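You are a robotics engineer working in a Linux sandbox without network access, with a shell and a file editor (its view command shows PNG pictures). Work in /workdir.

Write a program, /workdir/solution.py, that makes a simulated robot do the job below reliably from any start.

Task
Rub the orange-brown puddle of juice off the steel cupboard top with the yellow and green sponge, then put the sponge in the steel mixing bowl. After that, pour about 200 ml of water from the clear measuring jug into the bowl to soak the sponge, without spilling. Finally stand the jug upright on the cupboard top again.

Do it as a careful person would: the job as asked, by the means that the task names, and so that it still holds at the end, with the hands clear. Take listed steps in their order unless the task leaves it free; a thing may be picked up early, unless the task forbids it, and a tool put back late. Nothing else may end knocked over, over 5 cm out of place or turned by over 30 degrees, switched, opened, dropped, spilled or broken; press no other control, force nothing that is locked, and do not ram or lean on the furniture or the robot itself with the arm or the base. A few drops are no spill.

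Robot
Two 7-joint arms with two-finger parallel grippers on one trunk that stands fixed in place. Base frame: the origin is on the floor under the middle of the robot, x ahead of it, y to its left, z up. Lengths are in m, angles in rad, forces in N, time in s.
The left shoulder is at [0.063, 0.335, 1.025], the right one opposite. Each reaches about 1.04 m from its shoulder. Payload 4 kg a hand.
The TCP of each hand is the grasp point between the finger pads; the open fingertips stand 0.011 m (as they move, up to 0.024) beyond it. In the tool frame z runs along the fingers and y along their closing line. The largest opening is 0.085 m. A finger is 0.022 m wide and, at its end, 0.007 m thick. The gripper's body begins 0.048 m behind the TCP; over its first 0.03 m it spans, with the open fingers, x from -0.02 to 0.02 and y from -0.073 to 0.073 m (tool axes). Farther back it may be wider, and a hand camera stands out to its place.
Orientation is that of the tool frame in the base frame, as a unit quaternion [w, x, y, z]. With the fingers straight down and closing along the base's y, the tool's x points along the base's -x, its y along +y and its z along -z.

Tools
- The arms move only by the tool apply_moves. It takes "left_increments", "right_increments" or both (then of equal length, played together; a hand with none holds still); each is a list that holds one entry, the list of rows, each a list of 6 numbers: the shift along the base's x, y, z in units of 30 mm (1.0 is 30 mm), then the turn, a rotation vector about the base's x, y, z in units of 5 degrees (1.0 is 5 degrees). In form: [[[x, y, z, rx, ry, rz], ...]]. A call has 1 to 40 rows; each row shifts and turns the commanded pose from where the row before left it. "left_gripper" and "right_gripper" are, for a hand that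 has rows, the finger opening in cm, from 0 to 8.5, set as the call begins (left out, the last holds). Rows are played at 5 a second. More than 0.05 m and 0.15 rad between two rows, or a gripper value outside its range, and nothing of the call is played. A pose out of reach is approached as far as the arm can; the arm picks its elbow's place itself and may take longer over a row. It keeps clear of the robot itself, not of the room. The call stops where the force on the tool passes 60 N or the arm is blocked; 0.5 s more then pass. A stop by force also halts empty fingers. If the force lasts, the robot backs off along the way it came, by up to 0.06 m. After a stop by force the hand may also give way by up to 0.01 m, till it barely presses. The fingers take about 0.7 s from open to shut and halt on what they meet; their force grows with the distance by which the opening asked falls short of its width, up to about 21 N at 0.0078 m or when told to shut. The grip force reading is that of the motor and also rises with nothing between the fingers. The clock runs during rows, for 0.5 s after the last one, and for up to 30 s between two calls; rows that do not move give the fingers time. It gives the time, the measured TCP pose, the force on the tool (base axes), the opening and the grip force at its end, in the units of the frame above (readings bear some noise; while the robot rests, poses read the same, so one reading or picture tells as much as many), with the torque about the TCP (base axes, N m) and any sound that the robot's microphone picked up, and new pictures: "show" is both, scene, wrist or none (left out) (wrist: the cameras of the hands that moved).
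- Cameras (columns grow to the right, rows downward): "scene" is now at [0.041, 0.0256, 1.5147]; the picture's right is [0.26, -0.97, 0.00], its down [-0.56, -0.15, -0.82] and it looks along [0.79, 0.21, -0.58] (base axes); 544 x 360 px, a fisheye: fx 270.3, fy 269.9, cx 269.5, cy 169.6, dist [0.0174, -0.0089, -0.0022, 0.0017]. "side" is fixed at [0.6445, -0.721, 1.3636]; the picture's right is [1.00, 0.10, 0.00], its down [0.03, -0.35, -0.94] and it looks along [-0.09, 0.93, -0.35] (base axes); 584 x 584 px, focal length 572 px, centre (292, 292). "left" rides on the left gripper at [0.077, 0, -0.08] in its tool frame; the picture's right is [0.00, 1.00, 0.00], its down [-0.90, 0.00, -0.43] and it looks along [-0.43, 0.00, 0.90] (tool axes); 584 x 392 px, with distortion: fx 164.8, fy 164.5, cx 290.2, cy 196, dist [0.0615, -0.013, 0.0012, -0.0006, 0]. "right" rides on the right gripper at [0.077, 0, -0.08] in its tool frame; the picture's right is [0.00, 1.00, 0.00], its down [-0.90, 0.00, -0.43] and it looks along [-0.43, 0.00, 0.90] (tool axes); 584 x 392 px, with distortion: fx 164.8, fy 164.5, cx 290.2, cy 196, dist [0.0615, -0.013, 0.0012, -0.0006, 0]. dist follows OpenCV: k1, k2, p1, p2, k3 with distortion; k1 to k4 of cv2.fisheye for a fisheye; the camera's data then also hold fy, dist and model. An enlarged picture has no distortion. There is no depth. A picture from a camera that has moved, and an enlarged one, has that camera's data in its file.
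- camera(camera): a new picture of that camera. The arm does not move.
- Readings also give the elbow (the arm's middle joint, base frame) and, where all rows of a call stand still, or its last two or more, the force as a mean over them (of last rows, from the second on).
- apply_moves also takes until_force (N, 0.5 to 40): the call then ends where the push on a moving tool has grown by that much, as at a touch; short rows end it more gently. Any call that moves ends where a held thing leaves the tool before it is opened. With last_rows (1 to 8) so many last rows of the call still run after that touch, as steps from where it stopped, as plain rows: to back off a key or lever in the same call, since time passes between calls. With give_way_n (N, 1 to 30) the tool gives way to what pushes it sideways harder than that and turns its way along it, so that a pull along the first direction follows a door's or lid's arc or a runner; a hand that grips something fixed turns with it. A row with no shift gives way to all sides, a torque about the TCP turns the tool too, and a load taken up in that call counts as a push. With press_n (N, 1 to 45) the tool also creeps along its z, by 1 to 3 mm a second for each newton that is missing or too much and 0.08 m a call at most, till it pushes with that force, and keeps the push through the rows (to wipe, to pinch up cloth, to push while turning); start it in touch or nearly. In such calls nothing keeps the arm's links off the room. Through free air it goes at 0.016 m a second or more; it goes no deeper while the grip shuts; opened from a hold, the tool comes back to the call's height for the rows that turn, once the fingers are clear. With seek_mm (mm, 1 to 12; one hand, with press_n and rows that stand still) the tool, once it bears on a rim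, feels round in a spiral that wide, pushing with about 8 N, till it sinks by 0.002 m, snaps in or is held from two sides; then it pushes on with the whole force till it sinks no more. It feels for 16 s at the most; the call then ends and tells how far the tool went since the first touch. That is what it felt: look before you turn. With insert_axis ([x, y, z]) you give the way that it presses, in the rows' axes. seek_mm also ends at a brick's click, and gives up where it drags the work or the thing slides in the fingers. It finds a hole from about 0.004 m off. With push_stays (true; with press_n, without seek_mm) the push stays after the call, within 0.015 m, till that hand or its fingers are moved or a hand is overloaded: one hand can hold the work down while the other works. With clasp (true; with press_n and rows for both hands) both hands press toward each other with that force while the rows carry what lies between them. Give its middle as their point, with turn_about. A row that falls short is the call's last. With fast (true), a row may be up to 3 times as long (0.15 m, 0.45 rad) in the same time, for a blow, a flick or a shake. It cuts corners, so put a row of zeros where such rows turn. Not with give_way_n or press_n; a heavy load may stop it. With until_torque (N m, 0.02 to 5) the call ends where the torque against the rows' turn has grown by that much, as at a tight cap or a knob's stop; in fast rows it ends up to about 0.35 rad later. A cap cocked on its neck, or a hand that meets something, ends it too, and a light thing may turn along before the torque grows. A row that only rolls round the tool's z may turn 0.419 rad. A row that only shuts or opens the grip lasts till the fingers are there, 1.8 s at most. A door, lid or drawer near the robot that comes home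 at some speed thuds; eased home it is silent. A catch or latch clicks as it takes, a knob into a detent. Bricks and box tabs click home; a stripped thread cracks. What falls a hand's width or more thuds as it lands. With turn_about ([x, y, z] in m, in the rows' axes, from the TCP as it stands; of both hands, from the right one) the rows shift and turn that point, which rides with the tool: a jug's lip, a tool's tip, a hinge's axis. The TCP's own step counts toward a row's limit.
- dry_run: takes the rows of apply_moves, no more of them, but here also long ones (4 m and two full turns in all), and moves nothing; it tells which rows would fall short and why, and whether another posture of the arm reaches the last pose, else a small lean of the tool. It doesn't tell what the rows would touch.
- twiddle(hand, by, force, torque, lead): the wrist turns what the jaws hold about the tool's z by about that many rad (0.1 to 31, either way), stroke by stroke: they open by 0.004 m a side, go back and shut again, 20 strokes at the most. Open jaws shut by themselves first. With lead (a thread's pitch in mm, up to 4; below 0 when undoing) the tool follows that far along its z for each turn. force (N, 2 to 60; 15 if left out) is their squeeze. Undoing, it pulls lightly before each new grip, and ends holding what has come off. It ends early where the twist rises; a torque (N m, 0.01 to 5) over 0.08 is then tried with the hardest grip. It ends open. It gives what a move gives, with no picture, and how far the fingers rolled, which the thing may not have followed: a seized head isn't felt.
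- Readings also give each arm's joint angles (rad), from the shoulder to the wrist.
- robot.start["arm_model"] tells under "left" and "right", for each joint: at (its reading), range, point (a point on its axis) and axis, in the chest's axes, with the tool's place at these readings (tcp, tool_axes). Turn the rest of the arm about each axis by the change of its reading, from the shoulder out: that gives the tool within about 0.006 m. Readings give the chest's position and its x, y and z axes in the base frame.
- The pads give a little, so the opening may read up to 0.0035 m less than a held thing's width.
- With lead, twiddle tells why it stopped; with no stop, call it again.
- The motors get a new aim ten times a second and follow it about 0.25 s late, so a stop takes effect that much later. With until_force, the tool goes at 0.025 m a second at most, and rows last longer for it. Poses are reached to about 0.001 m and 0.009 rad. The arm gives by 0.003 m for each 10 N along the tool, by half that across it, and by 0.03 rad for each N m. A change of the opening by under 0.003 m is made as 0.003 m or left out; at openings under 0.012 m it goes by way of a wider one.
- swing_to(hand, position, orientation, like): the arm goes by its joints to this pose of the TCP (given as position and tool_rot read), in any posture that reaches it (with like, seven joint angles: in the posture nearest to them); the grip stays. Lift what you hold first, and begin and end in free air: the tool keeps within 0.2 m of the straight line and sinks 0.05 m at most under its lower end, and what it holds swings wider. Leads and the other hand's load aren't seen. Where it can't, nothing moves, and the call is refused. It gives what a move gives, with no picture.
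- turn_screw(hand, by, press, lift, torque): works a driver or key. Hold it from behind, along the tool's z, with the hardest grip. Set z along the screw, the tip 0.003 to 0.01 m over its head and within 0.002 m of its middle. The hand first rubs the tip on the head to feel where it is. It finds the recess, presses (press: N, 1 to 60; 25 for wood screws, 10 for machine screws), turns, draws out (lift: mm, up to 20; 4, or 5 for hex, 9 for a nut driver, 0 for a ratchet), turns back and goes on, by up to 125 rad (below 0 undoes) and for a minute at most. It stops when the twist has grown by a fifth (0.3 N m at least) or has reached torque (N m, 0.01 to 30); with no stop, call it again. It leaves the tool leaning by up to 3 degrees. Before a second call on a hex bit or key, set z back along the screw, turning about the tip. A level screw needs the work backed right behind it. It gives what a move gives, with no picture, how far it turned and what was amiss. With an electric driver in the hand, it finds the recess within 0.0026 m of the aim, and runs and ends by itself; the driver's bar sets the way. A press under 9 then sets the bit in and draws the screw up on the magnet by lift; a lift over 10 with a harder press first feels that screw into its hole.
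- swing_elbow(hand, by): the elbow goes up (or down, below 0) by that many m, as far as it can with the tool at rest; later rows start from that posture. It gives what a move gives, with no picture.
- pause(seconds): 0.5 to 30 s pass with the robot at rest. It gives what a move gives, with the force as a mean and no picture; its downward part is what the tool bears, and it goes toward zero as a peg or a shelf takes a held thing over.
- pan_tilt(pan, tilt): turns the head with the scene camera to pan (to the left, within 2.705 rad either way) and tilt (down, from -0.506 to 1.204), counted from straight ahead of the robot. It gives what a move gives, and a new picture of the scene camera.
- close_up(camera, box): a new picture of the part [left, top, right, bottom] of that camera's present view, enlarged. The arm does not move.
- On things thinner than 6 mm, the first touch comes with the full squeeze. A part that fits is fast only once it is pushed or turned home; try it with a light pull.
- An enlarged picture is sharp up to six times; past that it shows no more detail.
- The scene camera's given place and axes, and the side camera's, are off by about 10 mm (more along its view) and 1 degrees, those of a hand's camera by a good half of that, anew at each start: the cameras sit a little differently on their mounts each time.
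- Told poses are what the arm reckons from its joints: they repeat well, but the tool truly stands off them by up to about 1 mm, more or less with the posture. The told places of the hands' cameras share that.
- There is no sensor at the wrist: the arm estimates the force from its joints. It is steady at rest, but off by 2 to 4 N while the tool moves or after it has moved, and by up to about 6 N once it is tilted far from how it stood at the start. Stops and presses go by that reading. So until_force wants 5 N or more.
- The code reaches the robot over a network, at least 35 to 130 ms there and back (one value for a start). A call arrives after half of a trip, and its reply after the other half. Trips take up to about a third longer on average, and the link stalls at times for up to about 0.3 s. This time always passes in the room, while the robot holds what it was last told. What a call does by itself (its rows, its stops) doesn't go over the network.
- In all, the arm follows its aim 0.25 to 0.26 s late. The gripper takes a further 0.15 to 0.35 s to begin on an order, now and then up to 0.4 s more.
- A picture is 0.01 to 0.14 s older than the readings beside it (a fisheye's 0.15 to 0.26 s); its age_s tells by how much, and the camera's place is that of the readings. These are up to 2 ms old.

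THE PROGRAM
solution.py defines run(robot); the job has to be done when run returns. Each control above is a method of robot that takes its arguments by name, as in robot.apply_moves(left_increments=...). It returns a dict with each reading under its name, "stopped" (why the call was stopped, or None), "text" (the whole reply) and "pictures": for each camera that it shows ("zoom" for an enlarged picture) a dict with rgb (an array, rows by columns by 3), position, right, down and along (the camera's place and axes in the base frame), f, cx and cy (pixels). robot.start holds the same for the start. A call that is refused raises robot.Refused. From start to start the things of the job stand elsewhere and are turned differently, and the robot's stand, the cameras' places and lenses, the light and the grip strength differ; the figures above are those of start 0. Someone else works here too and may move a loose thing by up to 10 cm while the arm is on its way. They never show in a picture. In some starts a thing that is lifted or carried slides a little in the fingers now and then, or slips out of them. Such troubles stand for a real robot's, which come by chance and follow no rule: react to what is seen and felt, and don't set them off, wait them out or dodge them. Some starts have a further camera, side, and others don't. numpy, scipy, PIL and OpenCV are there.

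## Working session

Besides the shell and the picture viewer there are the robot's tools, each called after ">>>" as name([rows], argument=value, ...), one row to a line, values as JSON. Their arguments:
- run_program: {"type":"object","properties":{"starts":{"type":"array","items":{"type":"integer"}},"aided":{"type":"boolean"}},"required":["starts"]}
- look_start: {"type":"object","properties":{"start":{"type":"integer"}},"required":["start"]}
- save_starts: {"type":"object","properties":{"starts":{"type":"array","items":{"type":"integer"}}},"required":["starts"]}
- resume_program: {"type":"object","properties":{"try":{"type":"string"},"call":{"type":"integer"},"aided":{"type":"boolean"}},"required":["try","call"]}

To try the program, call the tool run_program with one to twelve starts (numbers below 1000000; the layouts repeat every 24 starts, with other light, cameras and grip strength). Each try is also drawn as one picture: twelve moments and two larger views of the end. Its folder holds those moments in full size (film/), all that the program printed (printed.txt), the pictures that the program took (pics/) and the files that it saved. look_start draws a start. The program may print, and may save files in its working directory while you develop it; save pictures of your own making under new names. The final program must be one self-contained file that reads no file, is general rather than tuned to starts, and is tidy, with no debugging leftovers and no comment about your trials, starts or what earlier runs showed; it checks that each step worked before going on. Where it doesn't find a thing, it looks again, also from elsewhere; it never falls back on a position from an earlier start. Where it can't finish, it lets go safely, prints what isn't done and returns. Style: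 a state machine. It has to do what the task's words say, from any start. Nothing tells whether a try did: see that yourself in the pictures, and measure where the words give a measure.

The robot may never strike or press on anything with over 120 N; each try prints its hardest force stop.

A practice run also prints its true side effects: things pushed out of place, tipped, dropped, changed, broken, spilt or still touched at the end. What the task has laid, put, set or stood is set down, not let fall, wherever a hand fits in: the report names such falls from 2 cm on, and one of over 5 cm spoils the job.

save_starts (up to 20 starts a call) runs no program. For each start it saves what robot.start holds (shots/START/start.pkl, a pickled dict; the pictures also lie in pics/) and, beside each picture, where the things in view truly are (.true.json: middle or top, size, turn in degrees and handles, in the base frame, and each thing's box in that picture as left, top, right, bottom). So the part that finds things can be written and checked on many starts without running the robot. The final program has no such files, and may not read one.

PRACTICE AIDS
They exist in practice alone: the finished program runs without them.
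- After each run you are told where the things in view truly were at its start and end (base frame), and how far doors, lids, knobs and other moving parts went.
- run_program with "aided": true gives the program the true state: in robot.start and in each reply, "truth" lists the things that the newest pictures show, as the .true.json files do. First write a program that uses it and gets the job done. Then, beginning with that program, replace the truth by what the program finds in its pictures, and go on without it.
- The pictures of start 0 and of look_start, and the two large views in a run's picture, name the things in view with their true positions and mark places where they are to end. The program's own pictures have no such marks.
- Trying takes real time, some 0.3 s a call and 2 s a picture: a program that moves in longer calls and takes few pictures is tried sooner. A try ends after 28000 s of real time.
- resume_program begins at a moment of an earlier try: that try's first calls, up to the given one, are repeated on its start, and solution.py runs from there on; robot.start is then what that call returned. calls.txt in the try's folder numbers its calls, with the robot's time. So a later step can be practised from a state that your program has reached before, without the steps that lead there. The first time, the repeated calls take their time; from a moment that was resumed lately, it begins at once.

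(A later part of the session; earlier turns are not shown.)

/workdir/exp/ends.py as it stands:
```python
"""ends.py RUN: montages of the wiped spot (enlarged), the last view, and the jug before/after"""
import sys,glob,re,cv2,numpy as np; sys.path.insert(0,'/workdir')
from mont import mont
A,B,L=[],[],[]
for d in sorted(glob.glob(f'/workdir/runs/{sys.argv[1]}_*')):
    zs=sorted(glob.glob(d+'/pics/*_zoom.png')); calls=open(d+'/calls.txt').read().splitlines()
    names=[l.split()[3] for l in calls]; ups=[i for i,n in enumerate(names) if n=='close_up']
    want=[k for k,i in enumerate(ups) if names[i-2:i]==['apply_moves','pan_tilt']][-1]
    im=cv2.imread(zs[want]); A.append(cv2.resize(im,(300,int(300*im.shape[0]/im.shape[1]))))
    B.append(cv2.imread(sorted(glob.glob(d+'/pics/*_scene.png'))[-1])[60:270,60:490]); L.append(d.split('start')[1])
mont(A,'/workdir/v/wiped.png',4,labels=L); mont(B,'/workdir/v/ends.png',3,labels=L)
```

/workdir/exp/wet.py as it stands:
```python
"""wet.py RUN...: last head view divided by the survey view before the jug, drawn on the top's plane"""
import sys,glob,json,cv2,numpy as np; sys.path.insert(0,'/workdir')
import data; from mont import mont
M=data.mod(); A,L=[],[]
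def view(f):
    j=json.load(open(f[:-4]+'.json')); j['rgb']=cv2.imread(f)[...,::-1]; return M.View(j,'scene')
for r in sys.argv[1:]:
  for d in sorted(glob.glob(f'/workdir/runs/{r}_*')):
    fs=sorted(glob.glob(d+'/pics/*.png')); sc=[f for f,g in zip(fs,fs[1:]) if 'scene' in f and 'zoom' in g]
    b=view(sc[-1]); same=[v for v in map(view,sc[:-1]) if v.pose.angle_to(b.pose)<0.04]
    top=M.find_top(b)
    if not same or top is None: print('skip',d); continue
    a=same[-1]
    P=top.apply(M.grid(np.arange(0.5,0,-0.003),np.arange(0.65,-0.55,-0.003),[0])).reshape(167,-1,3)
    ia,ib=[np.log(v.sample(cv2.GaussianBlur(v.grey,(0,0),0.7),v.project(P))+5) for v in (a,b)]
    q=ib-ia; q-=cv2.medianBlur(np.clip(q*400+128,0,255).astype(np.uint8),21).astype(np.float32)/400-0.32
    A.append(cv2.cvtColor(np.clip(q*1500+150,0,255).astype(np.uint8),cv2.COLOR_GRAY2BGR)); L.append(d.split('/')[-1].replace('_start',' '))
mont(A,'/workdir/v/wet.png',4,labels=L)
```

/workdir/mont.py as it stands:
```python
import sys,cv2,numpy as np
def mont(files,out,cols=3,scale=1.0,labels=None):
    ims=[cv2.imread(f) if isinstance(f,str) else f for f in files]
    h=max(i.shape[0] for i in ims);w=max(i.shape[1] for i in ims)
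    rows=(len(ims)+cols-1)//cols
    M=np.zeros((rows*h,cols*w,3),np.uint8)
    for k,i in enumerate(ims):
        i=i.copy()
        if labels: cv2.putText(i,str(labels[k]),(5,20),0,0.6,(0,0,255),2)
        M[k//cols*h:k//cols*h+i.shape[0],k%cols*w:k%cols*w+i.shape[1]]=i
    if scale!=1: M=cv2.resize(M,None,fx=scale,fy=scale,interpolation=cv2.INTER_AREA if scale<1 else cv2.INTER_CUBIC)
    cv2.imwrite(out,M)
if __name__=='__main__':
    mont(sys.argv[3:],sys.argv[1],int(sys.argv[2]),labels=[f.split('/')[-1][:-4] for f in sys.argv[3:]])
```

View /workdir/v/seq.png

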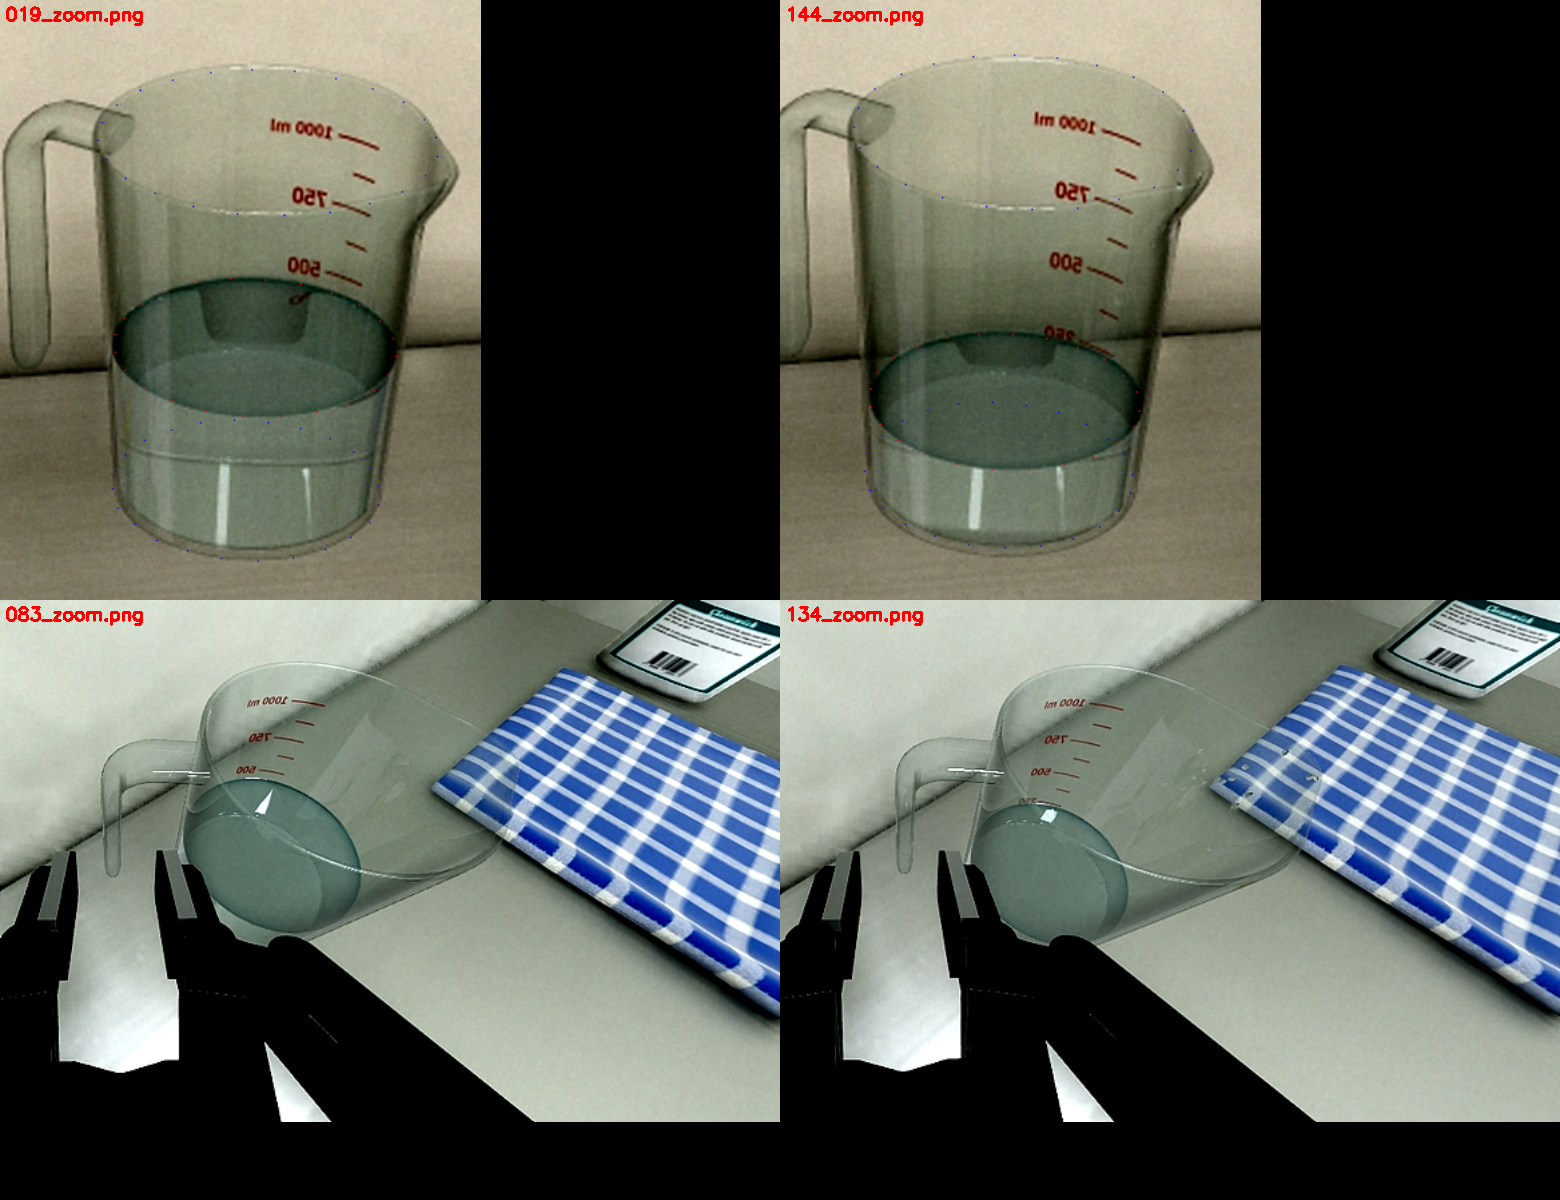

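>>> run_program(starts=[337440,793250,203932,111174,898784,382666,226044,783662,724360,752322,733052,603838])

```text
start 337440: the program ran to its end; ended at 295 s after 131 calls; force stops 0; side effects: none; picture: runs/061_start337440/film.png
truly, at the start (base frame, m): sponge middle [0.732, -0.164, 0.916]; bowl top [0.556, 0.222, 0.904], turned 169.0 degrees; measuring jug middle [0.869, 0.178, 0.972], turned -50.0 degrees; steel mixing bowl middle [0.556, 0.222, 0.962], turned 169.0 degrees; steel cupboard top top [0.742, -0.05, 0.9], turned -90.0 degrees
truly, at the end (base frame, m): sponge middle [0.563, 0.232, 0.922]; bowl top [0.556, 0.222, 0.904], turned 169.0 degrees; measuring jug middle [0.781, 0.132, 0.972], turned -43.0 degrees; steel mixing bowl middle [0.556, 0.222, 0.962], turned 169.0 degrees; steel cupboard top top [0.742, -0.05, 0.9], turned -90.0 degrees
truly, parts that move: left steel cupboard sliding door slides from 0 (shut) to 640 (open) mm: 0 at the start, 0 to 0 on the way, 0 at the end
Poured about 198 ml.

start 793250: the program ran to its end; ended at 279 s after 118 calls; force stops 0; side effects: none; picture: runs/061_start793250/film.png
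truly, at the start (base frame, m): sponge middle [0.531, -0.474, 0.916]; bowl top [0.669, 0.153, 0.904], turned 162.0 degrees; measuring jug middle [0.964, -0.145, 0.972], turned -81.0 degrees; steel mixing bowl middle [0.669, 0.153, 0.962], turned 162.0 degrees; steel cupboard top top [0.792, -0.1, 0.9], turned -90.0 degrees
truly, at the end (base frame, m): sponge middle [0.678, 0.157, 0.92]; bowl top [0.669, 0.153, 0.904], turned 162.0 degrees; measuring jug middle [0.893, -0.154, 0.972], turned -76.0 degrees; steel mixing bowl middle [0.669, 0.153, 0.962], turned 162.0 degrees; steel cupboard top top [0.792, -0.1, 0.9], turned -90.0 degrees
truly, parts that move: right steel cupboard sliding door slides from 0 (shut) to 640 (open) mm: 0 at the start, 0 to 0 on the way, 0 at the end; spray bottle trigger turns from 0 (shut) to 20 (open) degrees: -0 at the start, -0 to -0 on the way, -0 at the end
Poured about 189 ml.

start 203932: the program ran to its end; ended at 352 s after 136 calls; force stops 0; side effects: none; picture: runs/061_start203932/film.png
truly, at the start (base frame, m): sponge middle [0.696, -0.339, 0.916]; bowl top [0.645, 0.295, 0.904], turned 17.0 degrees; measuring jug middle [0.794, -0.111, 0.972], turned 156.0 degrees; steel mixing bowl middle [0.645, 0.295, 0.962], turned 17.0 degrees; steel cupboard top top [0.792, -0.1, 0.9], turned -90.0 degrees
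truly, at the end (base frame, m): sponge middle [0.648, 0.296, 0.92]; bowl top [0.645, 0.295, 0.904], turned 17.0 degrees; measuring jug middle [0.798, -0.112, 0.972], turned 151.0 degrees; steel mixing bowl middle [0.645, 0.295, 0.962], turned 17.0 degrees; steel cupboard top top [0.792, -0.1, 0.9], turned -90.0 degrees
truly, parts that move: right steel cupboard sliding door slides from 0 (shut) to 640 (open) mm: 0 at the start, 0 to 0 on the way, 0 at the end; left steel cupboard sliding door slides from 0 (shut) to 640 (open) mm: 0 at the start, 0 to 0 on the way, 0 at the end
Poured about 203 ml.

start 111174: the program ran to its end; ended at 304 s after 127 calls; force stops 0; side effects: none; picture: runs/061_start111174/film.png
truly, at the start (base frame, m): sponge middle [0.486, -0.219, 0.916]; bowl top [0.649, 0.309, 0.904], turned 18.0 degrees; measuring jug middle [0.769, -0.154, 0.972], turned -98.0 degrees; steel mixing bowl middle [0.649, 0.309, 0.962], turned 18.0 degrees; steel cupboard top top [0.742, -0.05, 0.9], turned -90.0 degrees
truly, at the end (base frame, m): sponge middle [0.652, 0.31, 0.92]; measuring jug middle [0.739, -0.131, 0.972], turned -96.0 degrees; steel mixing bowl middle [0.649, 0.309, 0.962], turned 18.0 degrees; steel cupboard top top [0.742, -0.05, 0.9], turned -90.0 degrees
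truly, parts that move: right steel cupboard sliding door slides from 0 (shut) to 640 (open) mm: 0 at the start, 0 to 0 on the way, 0 at the end; left steel cupboard sliding door slides from 0 (shut) to 640 (open) mm: 0 at the start, 0 to 0 on the way, 0 at the end
Poured about 187 ml.

start 898784: the program ran to its end; ended at 348 s after 136 calls; force stops 0; side effects: none; picture: runs/061_start898784/film.png
truly, at the start (base frame, m): sponge middle [0.782, -0.199, 0.916]; measuring jug middle [0.842, -0.004, 0.972], turned 139.0 degrees; steel mixing bowl middle [0.633, 0.38, 0.962], turned -60.0 degrees; steel cupboard top top [0.792, 0.0, 0.9], turned -90.0 degrees; spray bottle trigger middle [0.861, -0.68, 1.125], turned to -0.0 degrees (shut 0.0, open 20.0)
truly, at the end (base frame, m): sponge middle [0.636, 0.382, 0.92]; bowl top [0.633, 0.38, 0.904], turned -60.0 degrees; measuring jug middle [0.841, -0.012, 0.972], turned 139.0 degrees; steel mixing bowl middle [0.633, 0.38, 0.962], turned -60.0 degrees; steel cupboard top top [0.792, 0.0, 0.9], turned -90.0 degrees
truly, parts that move: spray bottle trigger turns from 0 (shut) to 20 (open) degrees: -0 at the start, -0 to -0 on the way, -0 at the end; left steel cupboard sliding door slides from 0 (shut) to 640 (open) mm: 0 at the start, 0 to 0 on the way, 0 at the end
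Poured about 201 ml.

start 382666: the program ran to its end; ended at 372 s after 141 calls; force stops 0; side effects: none; picture: runs/061_start382666/film.png
truly, at the start (base frame, m): sponge middle [0.547, -0.25, 0.916]; bowl top [0.619, 0.409, 0.904], turned 98.0 degrees; measuring jug middle [0.719, -0.135, 0.972], turned -62.0 degrees; steel mixing bowl middle [0.619, 0.409, 0.962], turned 98.0 degrees; steel cupboard top top [0.742, 0.0, 0.9], turned -90.0 degrees
truly, at the end (base frame, m): sponge middle [0.632, 0.412, 0.923]; measuring jug middle [0.689, -0.131, 0.972], turned -83.0 degrees; steel mixing bowl middle [0.619, 0.409, 0.962], turned 98.0 degrees; steel cupboard top top [0.742, 0.0, 0.9], turned -90.0 degrees
truly, parts that move: right steel cupboard sliding door slides from 0 (shut) to 640 (open) mm: 0 at the start, 0 to 0 on the way, 0 at the end; left steel cupboard sliding door slides from 0 (shut) to 640 (open) mm: 0 at the start, 0 to 0 on the way, 0 at the end
Poured about 199 ml.

start 226044: the program ran to its end; ended at 279 s after 116 calls; force stops 0; side effects: none; picture: runs/061_start226044/film.png
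truly, at the start (base frame, m): sponge middle [0.56, -0.3, 0.916]; measuring jug middle [0.941, -0.079, 0.972], turned -50.0 degrees; steel mixing bowl middle [0.705, 0.345, 0.962], turned -178.0 degrees; steel cupboard top top [0.792, 0.0, 0.9], turned -90.0 degrees
truly, at the end (base frame, m): sponge middle [0.718, 0.345, 0.923]; bowl top [0.705, 0.345, 0.904], turned -178.0 degrees; measuring jug middle [0.837, -0.062, 0.972], turned -45.0 degrees; steel mixing bowl middle [0.705, 0.345, 0.962], turned -178.0 degrees; steel cupboard top top [0.792, 0.0, 0.9], turned -90.0 degrees
truly, parts that move: right steel cupboard sliding door slides from 0 (shut) to 640 (open) mm: 0 at the start, 0 to 0 on the way, 0 at the end; left steel cupboard sliding door slides from 0 (shut) to 640 (open) mm: 0 at the start, 0 to 0 on the way, 0 at the end
Poured about 209 ml.

start 783662: the program ran to its end; ended at 344 s after 140 calls; force stops 0; side effects: none; picture: runs/061_start783662/film.png
truly, at the start (base frame, m): sponge middle [0.804, -0.231, 0.916]; bowl top [0.587, 0.351, 0.904], turned -74.0 degrees; measuring jug middle [0.961, -0.034, 0.972], turned -101.0 degrees; steel mixing bowl middle [0.587, 0.351, 0.962], turned -74.0 degrees; steel cupboard top top [0.742, 0.0, 0.9], turned -90.0 degrees
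truly, at the end (base frame, m): sponge middle [0.59, 0.353, 0.92]; bowl top [0.587, 0.351, 0.904], turned -74.0 degrees; measuring jug middle [0.873, -0.063, 0.972], turned -97.0 degrees; steel mixing bowl middle [0.587, 0.351, 0.962], turned -74.0 degrees; steel cupboard top top [0.742, 0.0, 0.9], turned -90.0 degrees
truly, parts that move: left steel cupboard sliding door slides from 0 (shut) to 640 (open) mm: 0 at the start, 0 to 0 on the way, 0 at the end
Poured about 197 ml.

start 724360: the program ran to its end; ended at 350 s after 132 calls; force stops 0; side effects: none; picture: runs/061_start724360/film.png
truly, at the start (base frame, m): sponge middle [0.465, -0.592, 0.916]; measuring jug middle [0.626, -0.8, 0.972], turned 139.0 degrees; steel mixing bowl middle [0.709, -0.213, 0.962], turned 167.0 degrees; steel cupboard top top [0.525, -0.595, 0.9], turned -135.0 degrees
truly, at the end (base frame, m): sponge middle [0.722, -0.211, 0.922]; measuring jug middle [0.553, -0.71, 0.972], turned 111.0 degrees; steel mixing bowl middle [0.709, -0.213, 0.962], turned 167.0 degrees; steel cupboard top top [0.525, -0.595, 0.9], turned -135.0 degrees
truly, parts that move: left steel cupboard sliding door slides from 0 (shut) to 640 (open) mm: 0 at the start, 0 to 0 on the way, 0 at the end; spray bottle trigger turns from 0 (shut) to 20 (open) degrees: -0 at the start, -0 to -0 on the way, -0 at the end
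Poured about 194 ml.

start 752322: the program ran to its end; ended at 364 s after 136 calls; force stops 0; side effects: none; picture: runs/061_start752322/film.png
truly, at the start (base frame, m): sponge middle [0.713, -0.111, 0.916]; bowl top [0.574, 0.16, 0.904], turned 147.0 degrees; measuring jug middle [0.923, -0.102, 0.972], turned -180.0 degrees; steel mixing bowl middle [0.574, 0.16, 0.962], turned 147.0 degrees; steel cupboard top top [0.742, -0.1, 0.9], turned -90.0 degrees
truly, at the end (base frame, m): sponge middle [0.584, 0.17, 0.923]; bowl top [0.574, 0.16, 0.904], turned 147.0 degrees; measuring jug middle [0.808, -0.104, 0.972], turned 147.0 degrees; steel mixing bowl middle [0.574, 0.16, 0.962], turned 147.0 degrees; steel cupboard top top [0.742, -0.1, 0.9], turned -90.0 degrees
truly, parts that move: left steel cupboard sliding door slides from 0 (shut) to 640 (open) mm: 0 at the start, 0 to 0 on the way, 0 at the end; spray bottle trigger turns from 0 (shut) to 20 (open) degrees: -0 at the start, -0 to -0 on the way, -0 at the end
Poured about 196 ml.

start 733052: the program ran to its end; ended at 288 s after 118 calls; force stops 0; side effects: none; picture: runs/061_start733052/film.png
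truly, at the start (base frame, m): sponge middle [0.655, 0.041, 0.916]; measuring jug middle [0.86, 0.035, 0.972], turned 165.0 degrees; steel mixing bowl middle [0.68, 0.298, 0.962], turned -95.0 degrees; steel cupboard top top [0.742, 0.0, 0.9], turned -90.0 degrees
truly, at the end (base frame, m): sponge middle [0.68, 0.3, 0.92]; bowl top [0.68, 0.298, 0.904], turned -95.0 degrees; measuring jug middle [0.8, -0.002, 0.972], turned 162.0 degrees; steel mixing bowl middle [0.68, 0.298, 0.962], turned -95.0 degrees; steel cupboard top top [0.742, 0.0, 0.9], turned -90.0 degrees
Poured about 212 ml.

start 603838: the program ran to its end; ended at 308 s after 119 calls; force stops 0; side effects: none; picture: runs/061_start603838/film.png
truly, at the start (base frame, m): sponge middle [0.698, 0.014, 0.916]; bowl top [0.586, 0.311, 0.904], turned 18.0 degrees; measuring jug middle [0.872, -0.065, 0.972], turned 56.0 degrees; steel mixing bowl middle [0.586, 0.311, 0.962], turned 18.0 degrees; steel cupboard top top [0.742, -0.05, 0.9], turned -90.0 degrees
truly, at the end (base frame, m): sponge middle [0.599, 0.314, 0.923]; bowl top [0.586, 0.311, 0.904], turned 18.0 degrees; measuring jug middle [0.801, -0.04, 0.972], turned 53.0 degrees; steel mixing bowl middle [0.586, 0.311, 0.962], turned 18.0 degrees; steel cupboard top top [0.742, -0.05, 0.9], turned -90.0 degrees
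truly, parts that move: left steel cupboard sliding door slides from 0 (shut) to 640 (open) mm: 0 at the start, 0 to 0 on the way, 0 at the end
Poured about 210 ml.
```

>>> run_program(starts=[956209,149499,765101,369439,671553,859979,458053,963015,220361,702907,160605,178439])

```text
start 956209: the program ran to its end; ended at 490 s after 199 calls; force stops 0; side effects: none; picture: runs/062_start956209/film.png
truly, at the start (base frame, m): sponge middle [0.7, -0.267, 0.916]; bowl top [0.643, 0.258, 0.904], turned -84.0 degrees; measuring jug middle [0.941, 0.119, 0.972], turned 154.0 degrees; steel mixing bowl middle [0.643, 0.258, 0.962], turned -84.0 degrees; steel cupboard top top [0.742, -0.05, 0.9], turned -90.0 degrees
truly, at the end (base frame, m): sponge middle [0.644, 0.26, 0.92]; measuring jug middle [0.82, 0.119, 0.972], turned -91.0 degrees; steel mixing bowl middle [0.643, 0.258, 0.962], turned -84.0 degrees; steel cupboard top top [0.742, -0.05, 0.9], turned -90.0 degrees
truly, parts that move: left steel cupboard sliding door slides from 0 (shut) to 640 (open) mm: 0 at the start, 0 to 0 on the way, 0 at the end
Poured about 190 ml.

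start 149499: the program ran to its end; ended at 347 s after 138 calls; force stops 0; side effects: none; picture: runs/062_start149499/film.png
truly, at the start (base frame, m): sponge middle [0.554, -0.475, 0.916]; bowl top [0.559, 0.208, 0.904], turned -11.0 degrees; measuring jug middle [0.964, -0.159, 0.972], turned 27.0 degrees; steel mixing bowl middle [0.559, 0.208, 0.962], turned -11.0 degrees; steel cupboard top top [0.742, -0.1, 0.9], turned -90.0 degrees
truly, at the end (base frame, m): sponge middle [0.569, 0.218, 0.923]; bowl top [0.559, 0.208, 0.904], turned -11.0 degrees; measuring jug middle [0.799, -0.189, 0.972], turned -39.0 degrees; steel mixing bowl middle [0.559, 0.208, 0.962], turned -11.0 degrees; steel cupboard top top [0.742, -0.1, 0.9], turned -90.0 degrees
truly, parts that move: spray bottle trigger turns from 0 (shut) to 20 (open) degrees: -0 at the start, -0 to -0 on the way, -0 at the end; right steel cupboard sliding door slides from 0 (shut) to 640 (open) mm: 0 at the start, 0 to 0 on the way, 0 at the end; left steel cupboard sliding door slides from 0 (shut) to 640 (open) mm: 0 at the start, 0 to 0 on the way, 0 at the end
Poured about 202 ml.

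start 765101: the program ran to its end; ended at 302 s after 121 calls; force stops 0; side effects: none; picture: runs/062_start765101/film.png
truly, at the start (base frame, m): sponge middle [0.785, -0.239, 0.916]; bowl top [0.601, 0.27, 0.904], turned -7.0 degrees; measuring jug middle [0.85, 0.031, 0.972], turned 112.0 degrees; steel mixing bowl middle [0.601, 0.27, 0.962], turned -7.0 degrees; steel cupboard top top [0.742, -0.05, 0.9], turned -90.0 degrees
truly, at the end (base frame, m): sponge middle [0.609, 0.279, 0.922]; bowl top [0.601, 0.27, 0.904], turned -7.0 degrees; measuring jug middle [0.83, 0.015, 0.972], turned 106.0 degrees; steel mixing bowl middle [0.601, 0.27, 0.962], turned -7.0 degrees; steel cupboard top top [0.742, -0.05, 0.9], turned -90.0 degrees
truly, parts that move: left steel cupboard sliding door slides from 0 (shut) to 640 (open) mm: 0 at the start, 0 to 0 on the way, 0 at the end
Poured about 198 ml.

start 369439: the program ran to its end; ended at 286 s after 116 calls; force stops 0; side effects: none; picture: runs/062_start369439/film.png
truly, at the start (base frame, m): sponge middle [0.61, -0.32, 0.916]; bowl top [0.582, 0.26, 0.904], turned 50.0 degrees; measuring jug middle [0.878, -0.207, 0.972], turned 155.0 degrees; steel mixing bowl middle [0.582, 0.26, 0.962], turned 50.0 degrees; steel cupboard top top [0.742, -0.05, 0.9], turned -90.0 degrees
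truly, at the end (base frame, m): sponge middle [0.59, 0.271, 0.923]; bowl top [0.582, 0.26, 0.904], turned 50.0 degrees; measuring jug middle [0.848, -0.211, 0.972], turned 154.0 degrees; steel mixing bowl middle [0.582, 0.26, 0.962], turned 50.0 degrees; steel cupboard top top [0.742, -0.05, 0.9], turned -90.0 degrees
truly, parts that move: right steel cupboard sliding door slides from 0 (shut) to 640 (open) mm: 0 at the start, 0 to 0 on the way, 0 at the end; left steel cupboard sliding door slides from 0 (shut) to 640 (open) mm: 0 at the start, 0 to 0 on the way, 0 at the end; spray bottle trigger turns from 0 (shut) to 20 (open) degrees: -0 at the start, -0 to -0 on the way, -0 at the end
Poured about 202 ml.

start 671553: the program ran to its end; ended at 313 s after 123 calls; force stops 0; side effects: none; picture: runs/062_start671553/film.png
truly, at the start (base frame, m): sponge middle [0.823, 0.358, 0.916]; bowl top [0.243, 0.677, 0.904], turned 30.0 degrees; measuring jug middle [0.829, 0.598, 0.972], turned 99.0 degrees; steel mixing bowl middle [0.243, 0.677, 0.962], turned 30.0 degrees; steel cupboard top top [0.631, 0.489, 0.9], turned -45.0 degrees
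truly, at the end (base frame, m): sponge middle [0.246, 0.693, 0.923]; measuring jug middle [0.834, 0.591, 0.972], turned 86.0 degrees; steel mixing bowl middle [0.243, 0.677, 0.962], turned 30.0 degrees; steel cupboard top top [0.631, 0.489, 0.9], turned -45.0 degrees; calculator middle [0.083, 0.875, 0.91], turned -45.0 degrees
truly, parts that move: left steel cupboard sliding door slides from 0 (shut) to 640 (open) mm: 0 at the start, 0 to 0 on the way, 0 at the end
Poured about 197 ml.

start 859979: the program ran to its end; ended at 341 s after 138 calls; force stops 0; side effects: none; picture: runs/062_start859979/film.png
truly, at the start (base frame, m): sponge middle [0.527, -0.414, 0.916]; bowl top [0.701, 0.283, 0.904], turned -101.0 degrees; measuring jug middle [0.866, -0.236, 0.972], turned -137.0 degrees; steel mixing bowl middle [0.701, 0.283, 0.962], turned -101.0 degrees; steel cupboard top top [0.742, -0.1, 0.9], turned -90.0 degrees
truly, at the end (base frame, m): sponge middle [0.701, 0.283, 0.92]; bowl top [0.701, 0.283, 0.904], turned -101.0 degrees; measuring jug middle [0.836, -0.238, 0.972], turned -131.0 degrees; steel mixing bowl middle [0.701, 0.283, 0.962], turned -101.0 degrees; steel cupboard top top [0.742, -0.1, 0.9], turned -90.0 degrees
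truly, parts that move: right steel cupboard sliding door slides from 0 (shut) to 640 (open) mm: 0 at the start, 0 to 0 on the way, 0 at the end
Poured about 195 ml.

start 458053: the program ran to its end; ended at 404 s after 161 calls; force stops 0; side effects: none; picture: runs/062_start458053/film.png
truly, at the start (base frame, m): sponge middle [0.664, -0.197, 0.916]; bowl top [0.628, 0.191, 0.904], turned 34.0 degrees; measuring jug middle [0.928, -0.262, 0.972], turned -166.0 degrees; steel mixing bowl middle [0.628, 0.191, 0.962], turned 34.0 degrees; steel cupboard top top [0.792, -0.05, 0.9], turned -90.0 degrees
truly, at the end (base frame, m): sponge middle [0.638, 0.2, 0.923]; bowl top [0.628, 0.191, 0.904], turned 34.0 degrees; measuring jug middle [0.81, -0.26, 0.972], turned -140.0 degrees; steel mixing bowl middle [0.628, 0.191, 0.962], turned 34.0 degrees; steel cupboard top top [0.792, -0.05, 0.9], turned -90.0 degrees
truly, parts that move: left steel cupboard sliding door slides from 0 (shut) to 640 (open) mm: 0 at the start, 0 to 0 on the way, 0 at the end; spray bottle trigger turns from 0 (shut) to 20 (open) degrees: -0 at the start, -0 to -0 on the way, -0 at the end
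Poured about 212 ml.

start 963015: the program ran to its end; ended at 294 s after 119 calls; force stops 0; side effects: none; picture: runs/062_start963015/film.png
truly, at the start (base frame, m): sponge middle [0.528, -0.303, 0.916]; bowl top [0.591, 0.274, 0.904], turned 170.0 degrees; measuring jug middle [0.898, -0.091, 0.972], turned 121.0 degrees; steel mixing bowl middle [0.591, 0.274, 0.962], turned 170.0 degrees; steel cupboard top top [0.742, -0.05, 0.9], turned -90.0 degrees
truly, at the end (base frame, m): sponge middle [0.6, 0.285, 0.923]; bowl top [0.591, 0.274, 0.904], turned 170.0 degrees; measuring jug middle [0.869, -0.104, 0.972], turned 122.0 degrees; steel mixing bowl middle [0.591, 0.274, 0.962], turned 170.0 degrees; steel cupboard top top [0.742, -0.05, 0.9], turned -90.0 degrees
truly, parts that move: right steel cupboard sliding door slides from 0 (shut) to 640 (open) mm: 0 at the start, 0 to 0 on the way, 0 at the end; left steel cupboard sliding door slides from 0 (shut) to 640 (open) mm: 0 at the start, 0 to 0 on the way, 0 at the end
Poured about 200 ml.

start 220361: the program ran to its end; ended at 350 s after 145 calls; force stops 0; side effects: none; picture: runs/062_start220361/film.png
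truly, at the start (base frame, m): sponge middle [0.781, -0.314, 0.916]; bowl top [0.634, 0.323, 0.904], turned -151.0 degrees; measuring jug middle [0.718, -0.129, 0.972], turned -48.0 degrees; steel mixing bowl middle [0.634, 0.323, 0.962], turned -151.0 degrees; steel cupboard top top [0.742, -0.1, 0.9], turned -90.0 degrees
truly, at the end (base frame, m): sponge middle [0.633, 0.322, 0.92]; bowl top [0.634, 0.323, 0.904], turned -151.0 degrees; measuring jug middle [0.725, -0.119, 0.972], turned -39.0 degrees; steel mixing bowl middle [0.634, 0.323, 0.962], turned -151.0 degrees; steel cupboard top top [0.742, -0.1, 0.9], turned -90.0 degrees
truly, parts that move: left steel cupboard sliding door slides from 0 (shut) to 640 (open) mm: 0 at the start, 0 to 0 on the way, 0 at the end; spray bottle trigger turns from 0 (shut) to 20 (open) degrees: -0 at the start, -0 to -0 on the way, -0 at the end
Poured about 201 ml.

start 702907: the program ran to its end; ended at 409 s after 161 calls; force stops 0; side effects: none; picture: runs/062_start702907/film.png
truly, at the start (base frame, m): sponge middle [0.613, -0.355, 0.916]; bowl top [0.632, 0.343, 0.904], turned -77.0 degrees; measuring jug middle [0.763, -0.049, 0.972], turned 5.0 degrees; steel mixing bowl middle [0.632, 0.343, 0.962], turned -77.0 degrees; steel cupboard top top [0.792, -0.05, 0.9], turned -90.0 degrees
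truly, at the end (base frame, m): sponge middle [0.632, 0.343, 0.92]; measuring jug middle [0.748, -0.053, 0.972], turned 30.0 degrees; steel mixing bowl middle [0.632, 0.343, 0.962], turned -77.0 degrees; steel cupboard top top [0.792, -0.05, 0.9], turned -90.0 degrees
truly, parts that move: right steel cupboard sliding door slides from 0 (shut) to 640 (open) mm: 0 at the start, 0 to 0 on the way, 0 at the end; left steel cupboard sliding door slides from 0 (shut) to 640 (open) mm: 0 at the start, 0 to 0 on the way, 0 at the end
Poured about 194 ml.

start 160605: the program ran to its end; ended at 332 s after 138 calls; force stops 0; side effects: none; picture: runs/062_start160605/film.png
truly, at the start (base frame, m): sponge middle [0.745, -0.241, 0.916]; bowl top [0.576, 0.202, 0.904], turned -122.0 degrees; measuring jug middle [0.93, -0.078, 0.972], turned -44.0 degrees; steel mixing bowl middle [0.576, 0.202, 0.962], turned -122.0 degrees; steel cupboard top top [0.742, -0.05, 0.9], turned -90.0 degrees
truly, at the end (base frame, m): sponge middle [0.588, 0.212, 0.923]; bowl top [0.576, 0.202, 0.904], turned -122.0 degrees; measuring jug middle [0.86, -0.087, 0.972], turned -53.0 degrees; steel mixing bowl middle [0.576, 0.202, 0.962], turned -122.0 degrees; steel cupboard top top [0.742, -0.05, 0.9], turned -90.0 degrees
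truly, parts that move: left steel cupboard sliding door slides from 0 (shut) to 640 (open) mm: 0 at the start, 0 to 0 on the way, 0 at the end; spray bottle trigger turns from 0 (shut) to 20 (open) degrees: -0 at the start, -0 to -0 on the way, -0 at the end
Poured about 196 ml.

start 178439: the program ran to its end; ended at 295 s after 123 calls; force stops 0; side effects: none; picture: runs/062_start178439/film.png
truly, at the start (base frame, m): sponge middle [0.574, -0.243, 0.916]; bowl top [0.665, 0.27, 0.904], turned -25.0 degrees; measuring jug middle [0.829, -0.035, 0.972], turned 86.0 degrees; steel mixing bowl middle [0.665, 0.27, 0.962], turned -25.0 degrees; steel cupboard top top [0.742, -0.05, 0.9], turned -90.0 degrees
truly, at the end (base frame, m): sponge middle [0.678, 0.271, 0.923]; measuring jug middle [0.79, -0.024, 0.972], turned 84.0 degrees; steel mixing bowl middle [0.665, 0.27, 0.962], turned -25.0 degrees; steel cupboard top top [0.742, -0.05, 0.9], turned -90.0 degrees
truly, parts that move: right steel cupboard sliding door slides from 0 (shut) to 640 (open) mm: 0 at the start, 0 to 0 on the way, 0 at the end
Poured about 190 ml.
```

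```bash
cd /workdir && cmp solution.py final_051.py && echo same && python exp/ends.py 061 && cp v/wiped.png v/wiped_061.png && cp v/ends.png v/ends_061.png && python exp/ends.py 062 && cp v/wiped.png v/wiped_062.png && cp v/ends.png v/ends_062.png && python exp/wet.py 061 062 && ls -la v/wet.png
```

```text
same
skip /workdir/runs/061_start337440
-rw-r--r-- 1 agent agent 2927609 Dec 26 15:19 v/wet.png
```

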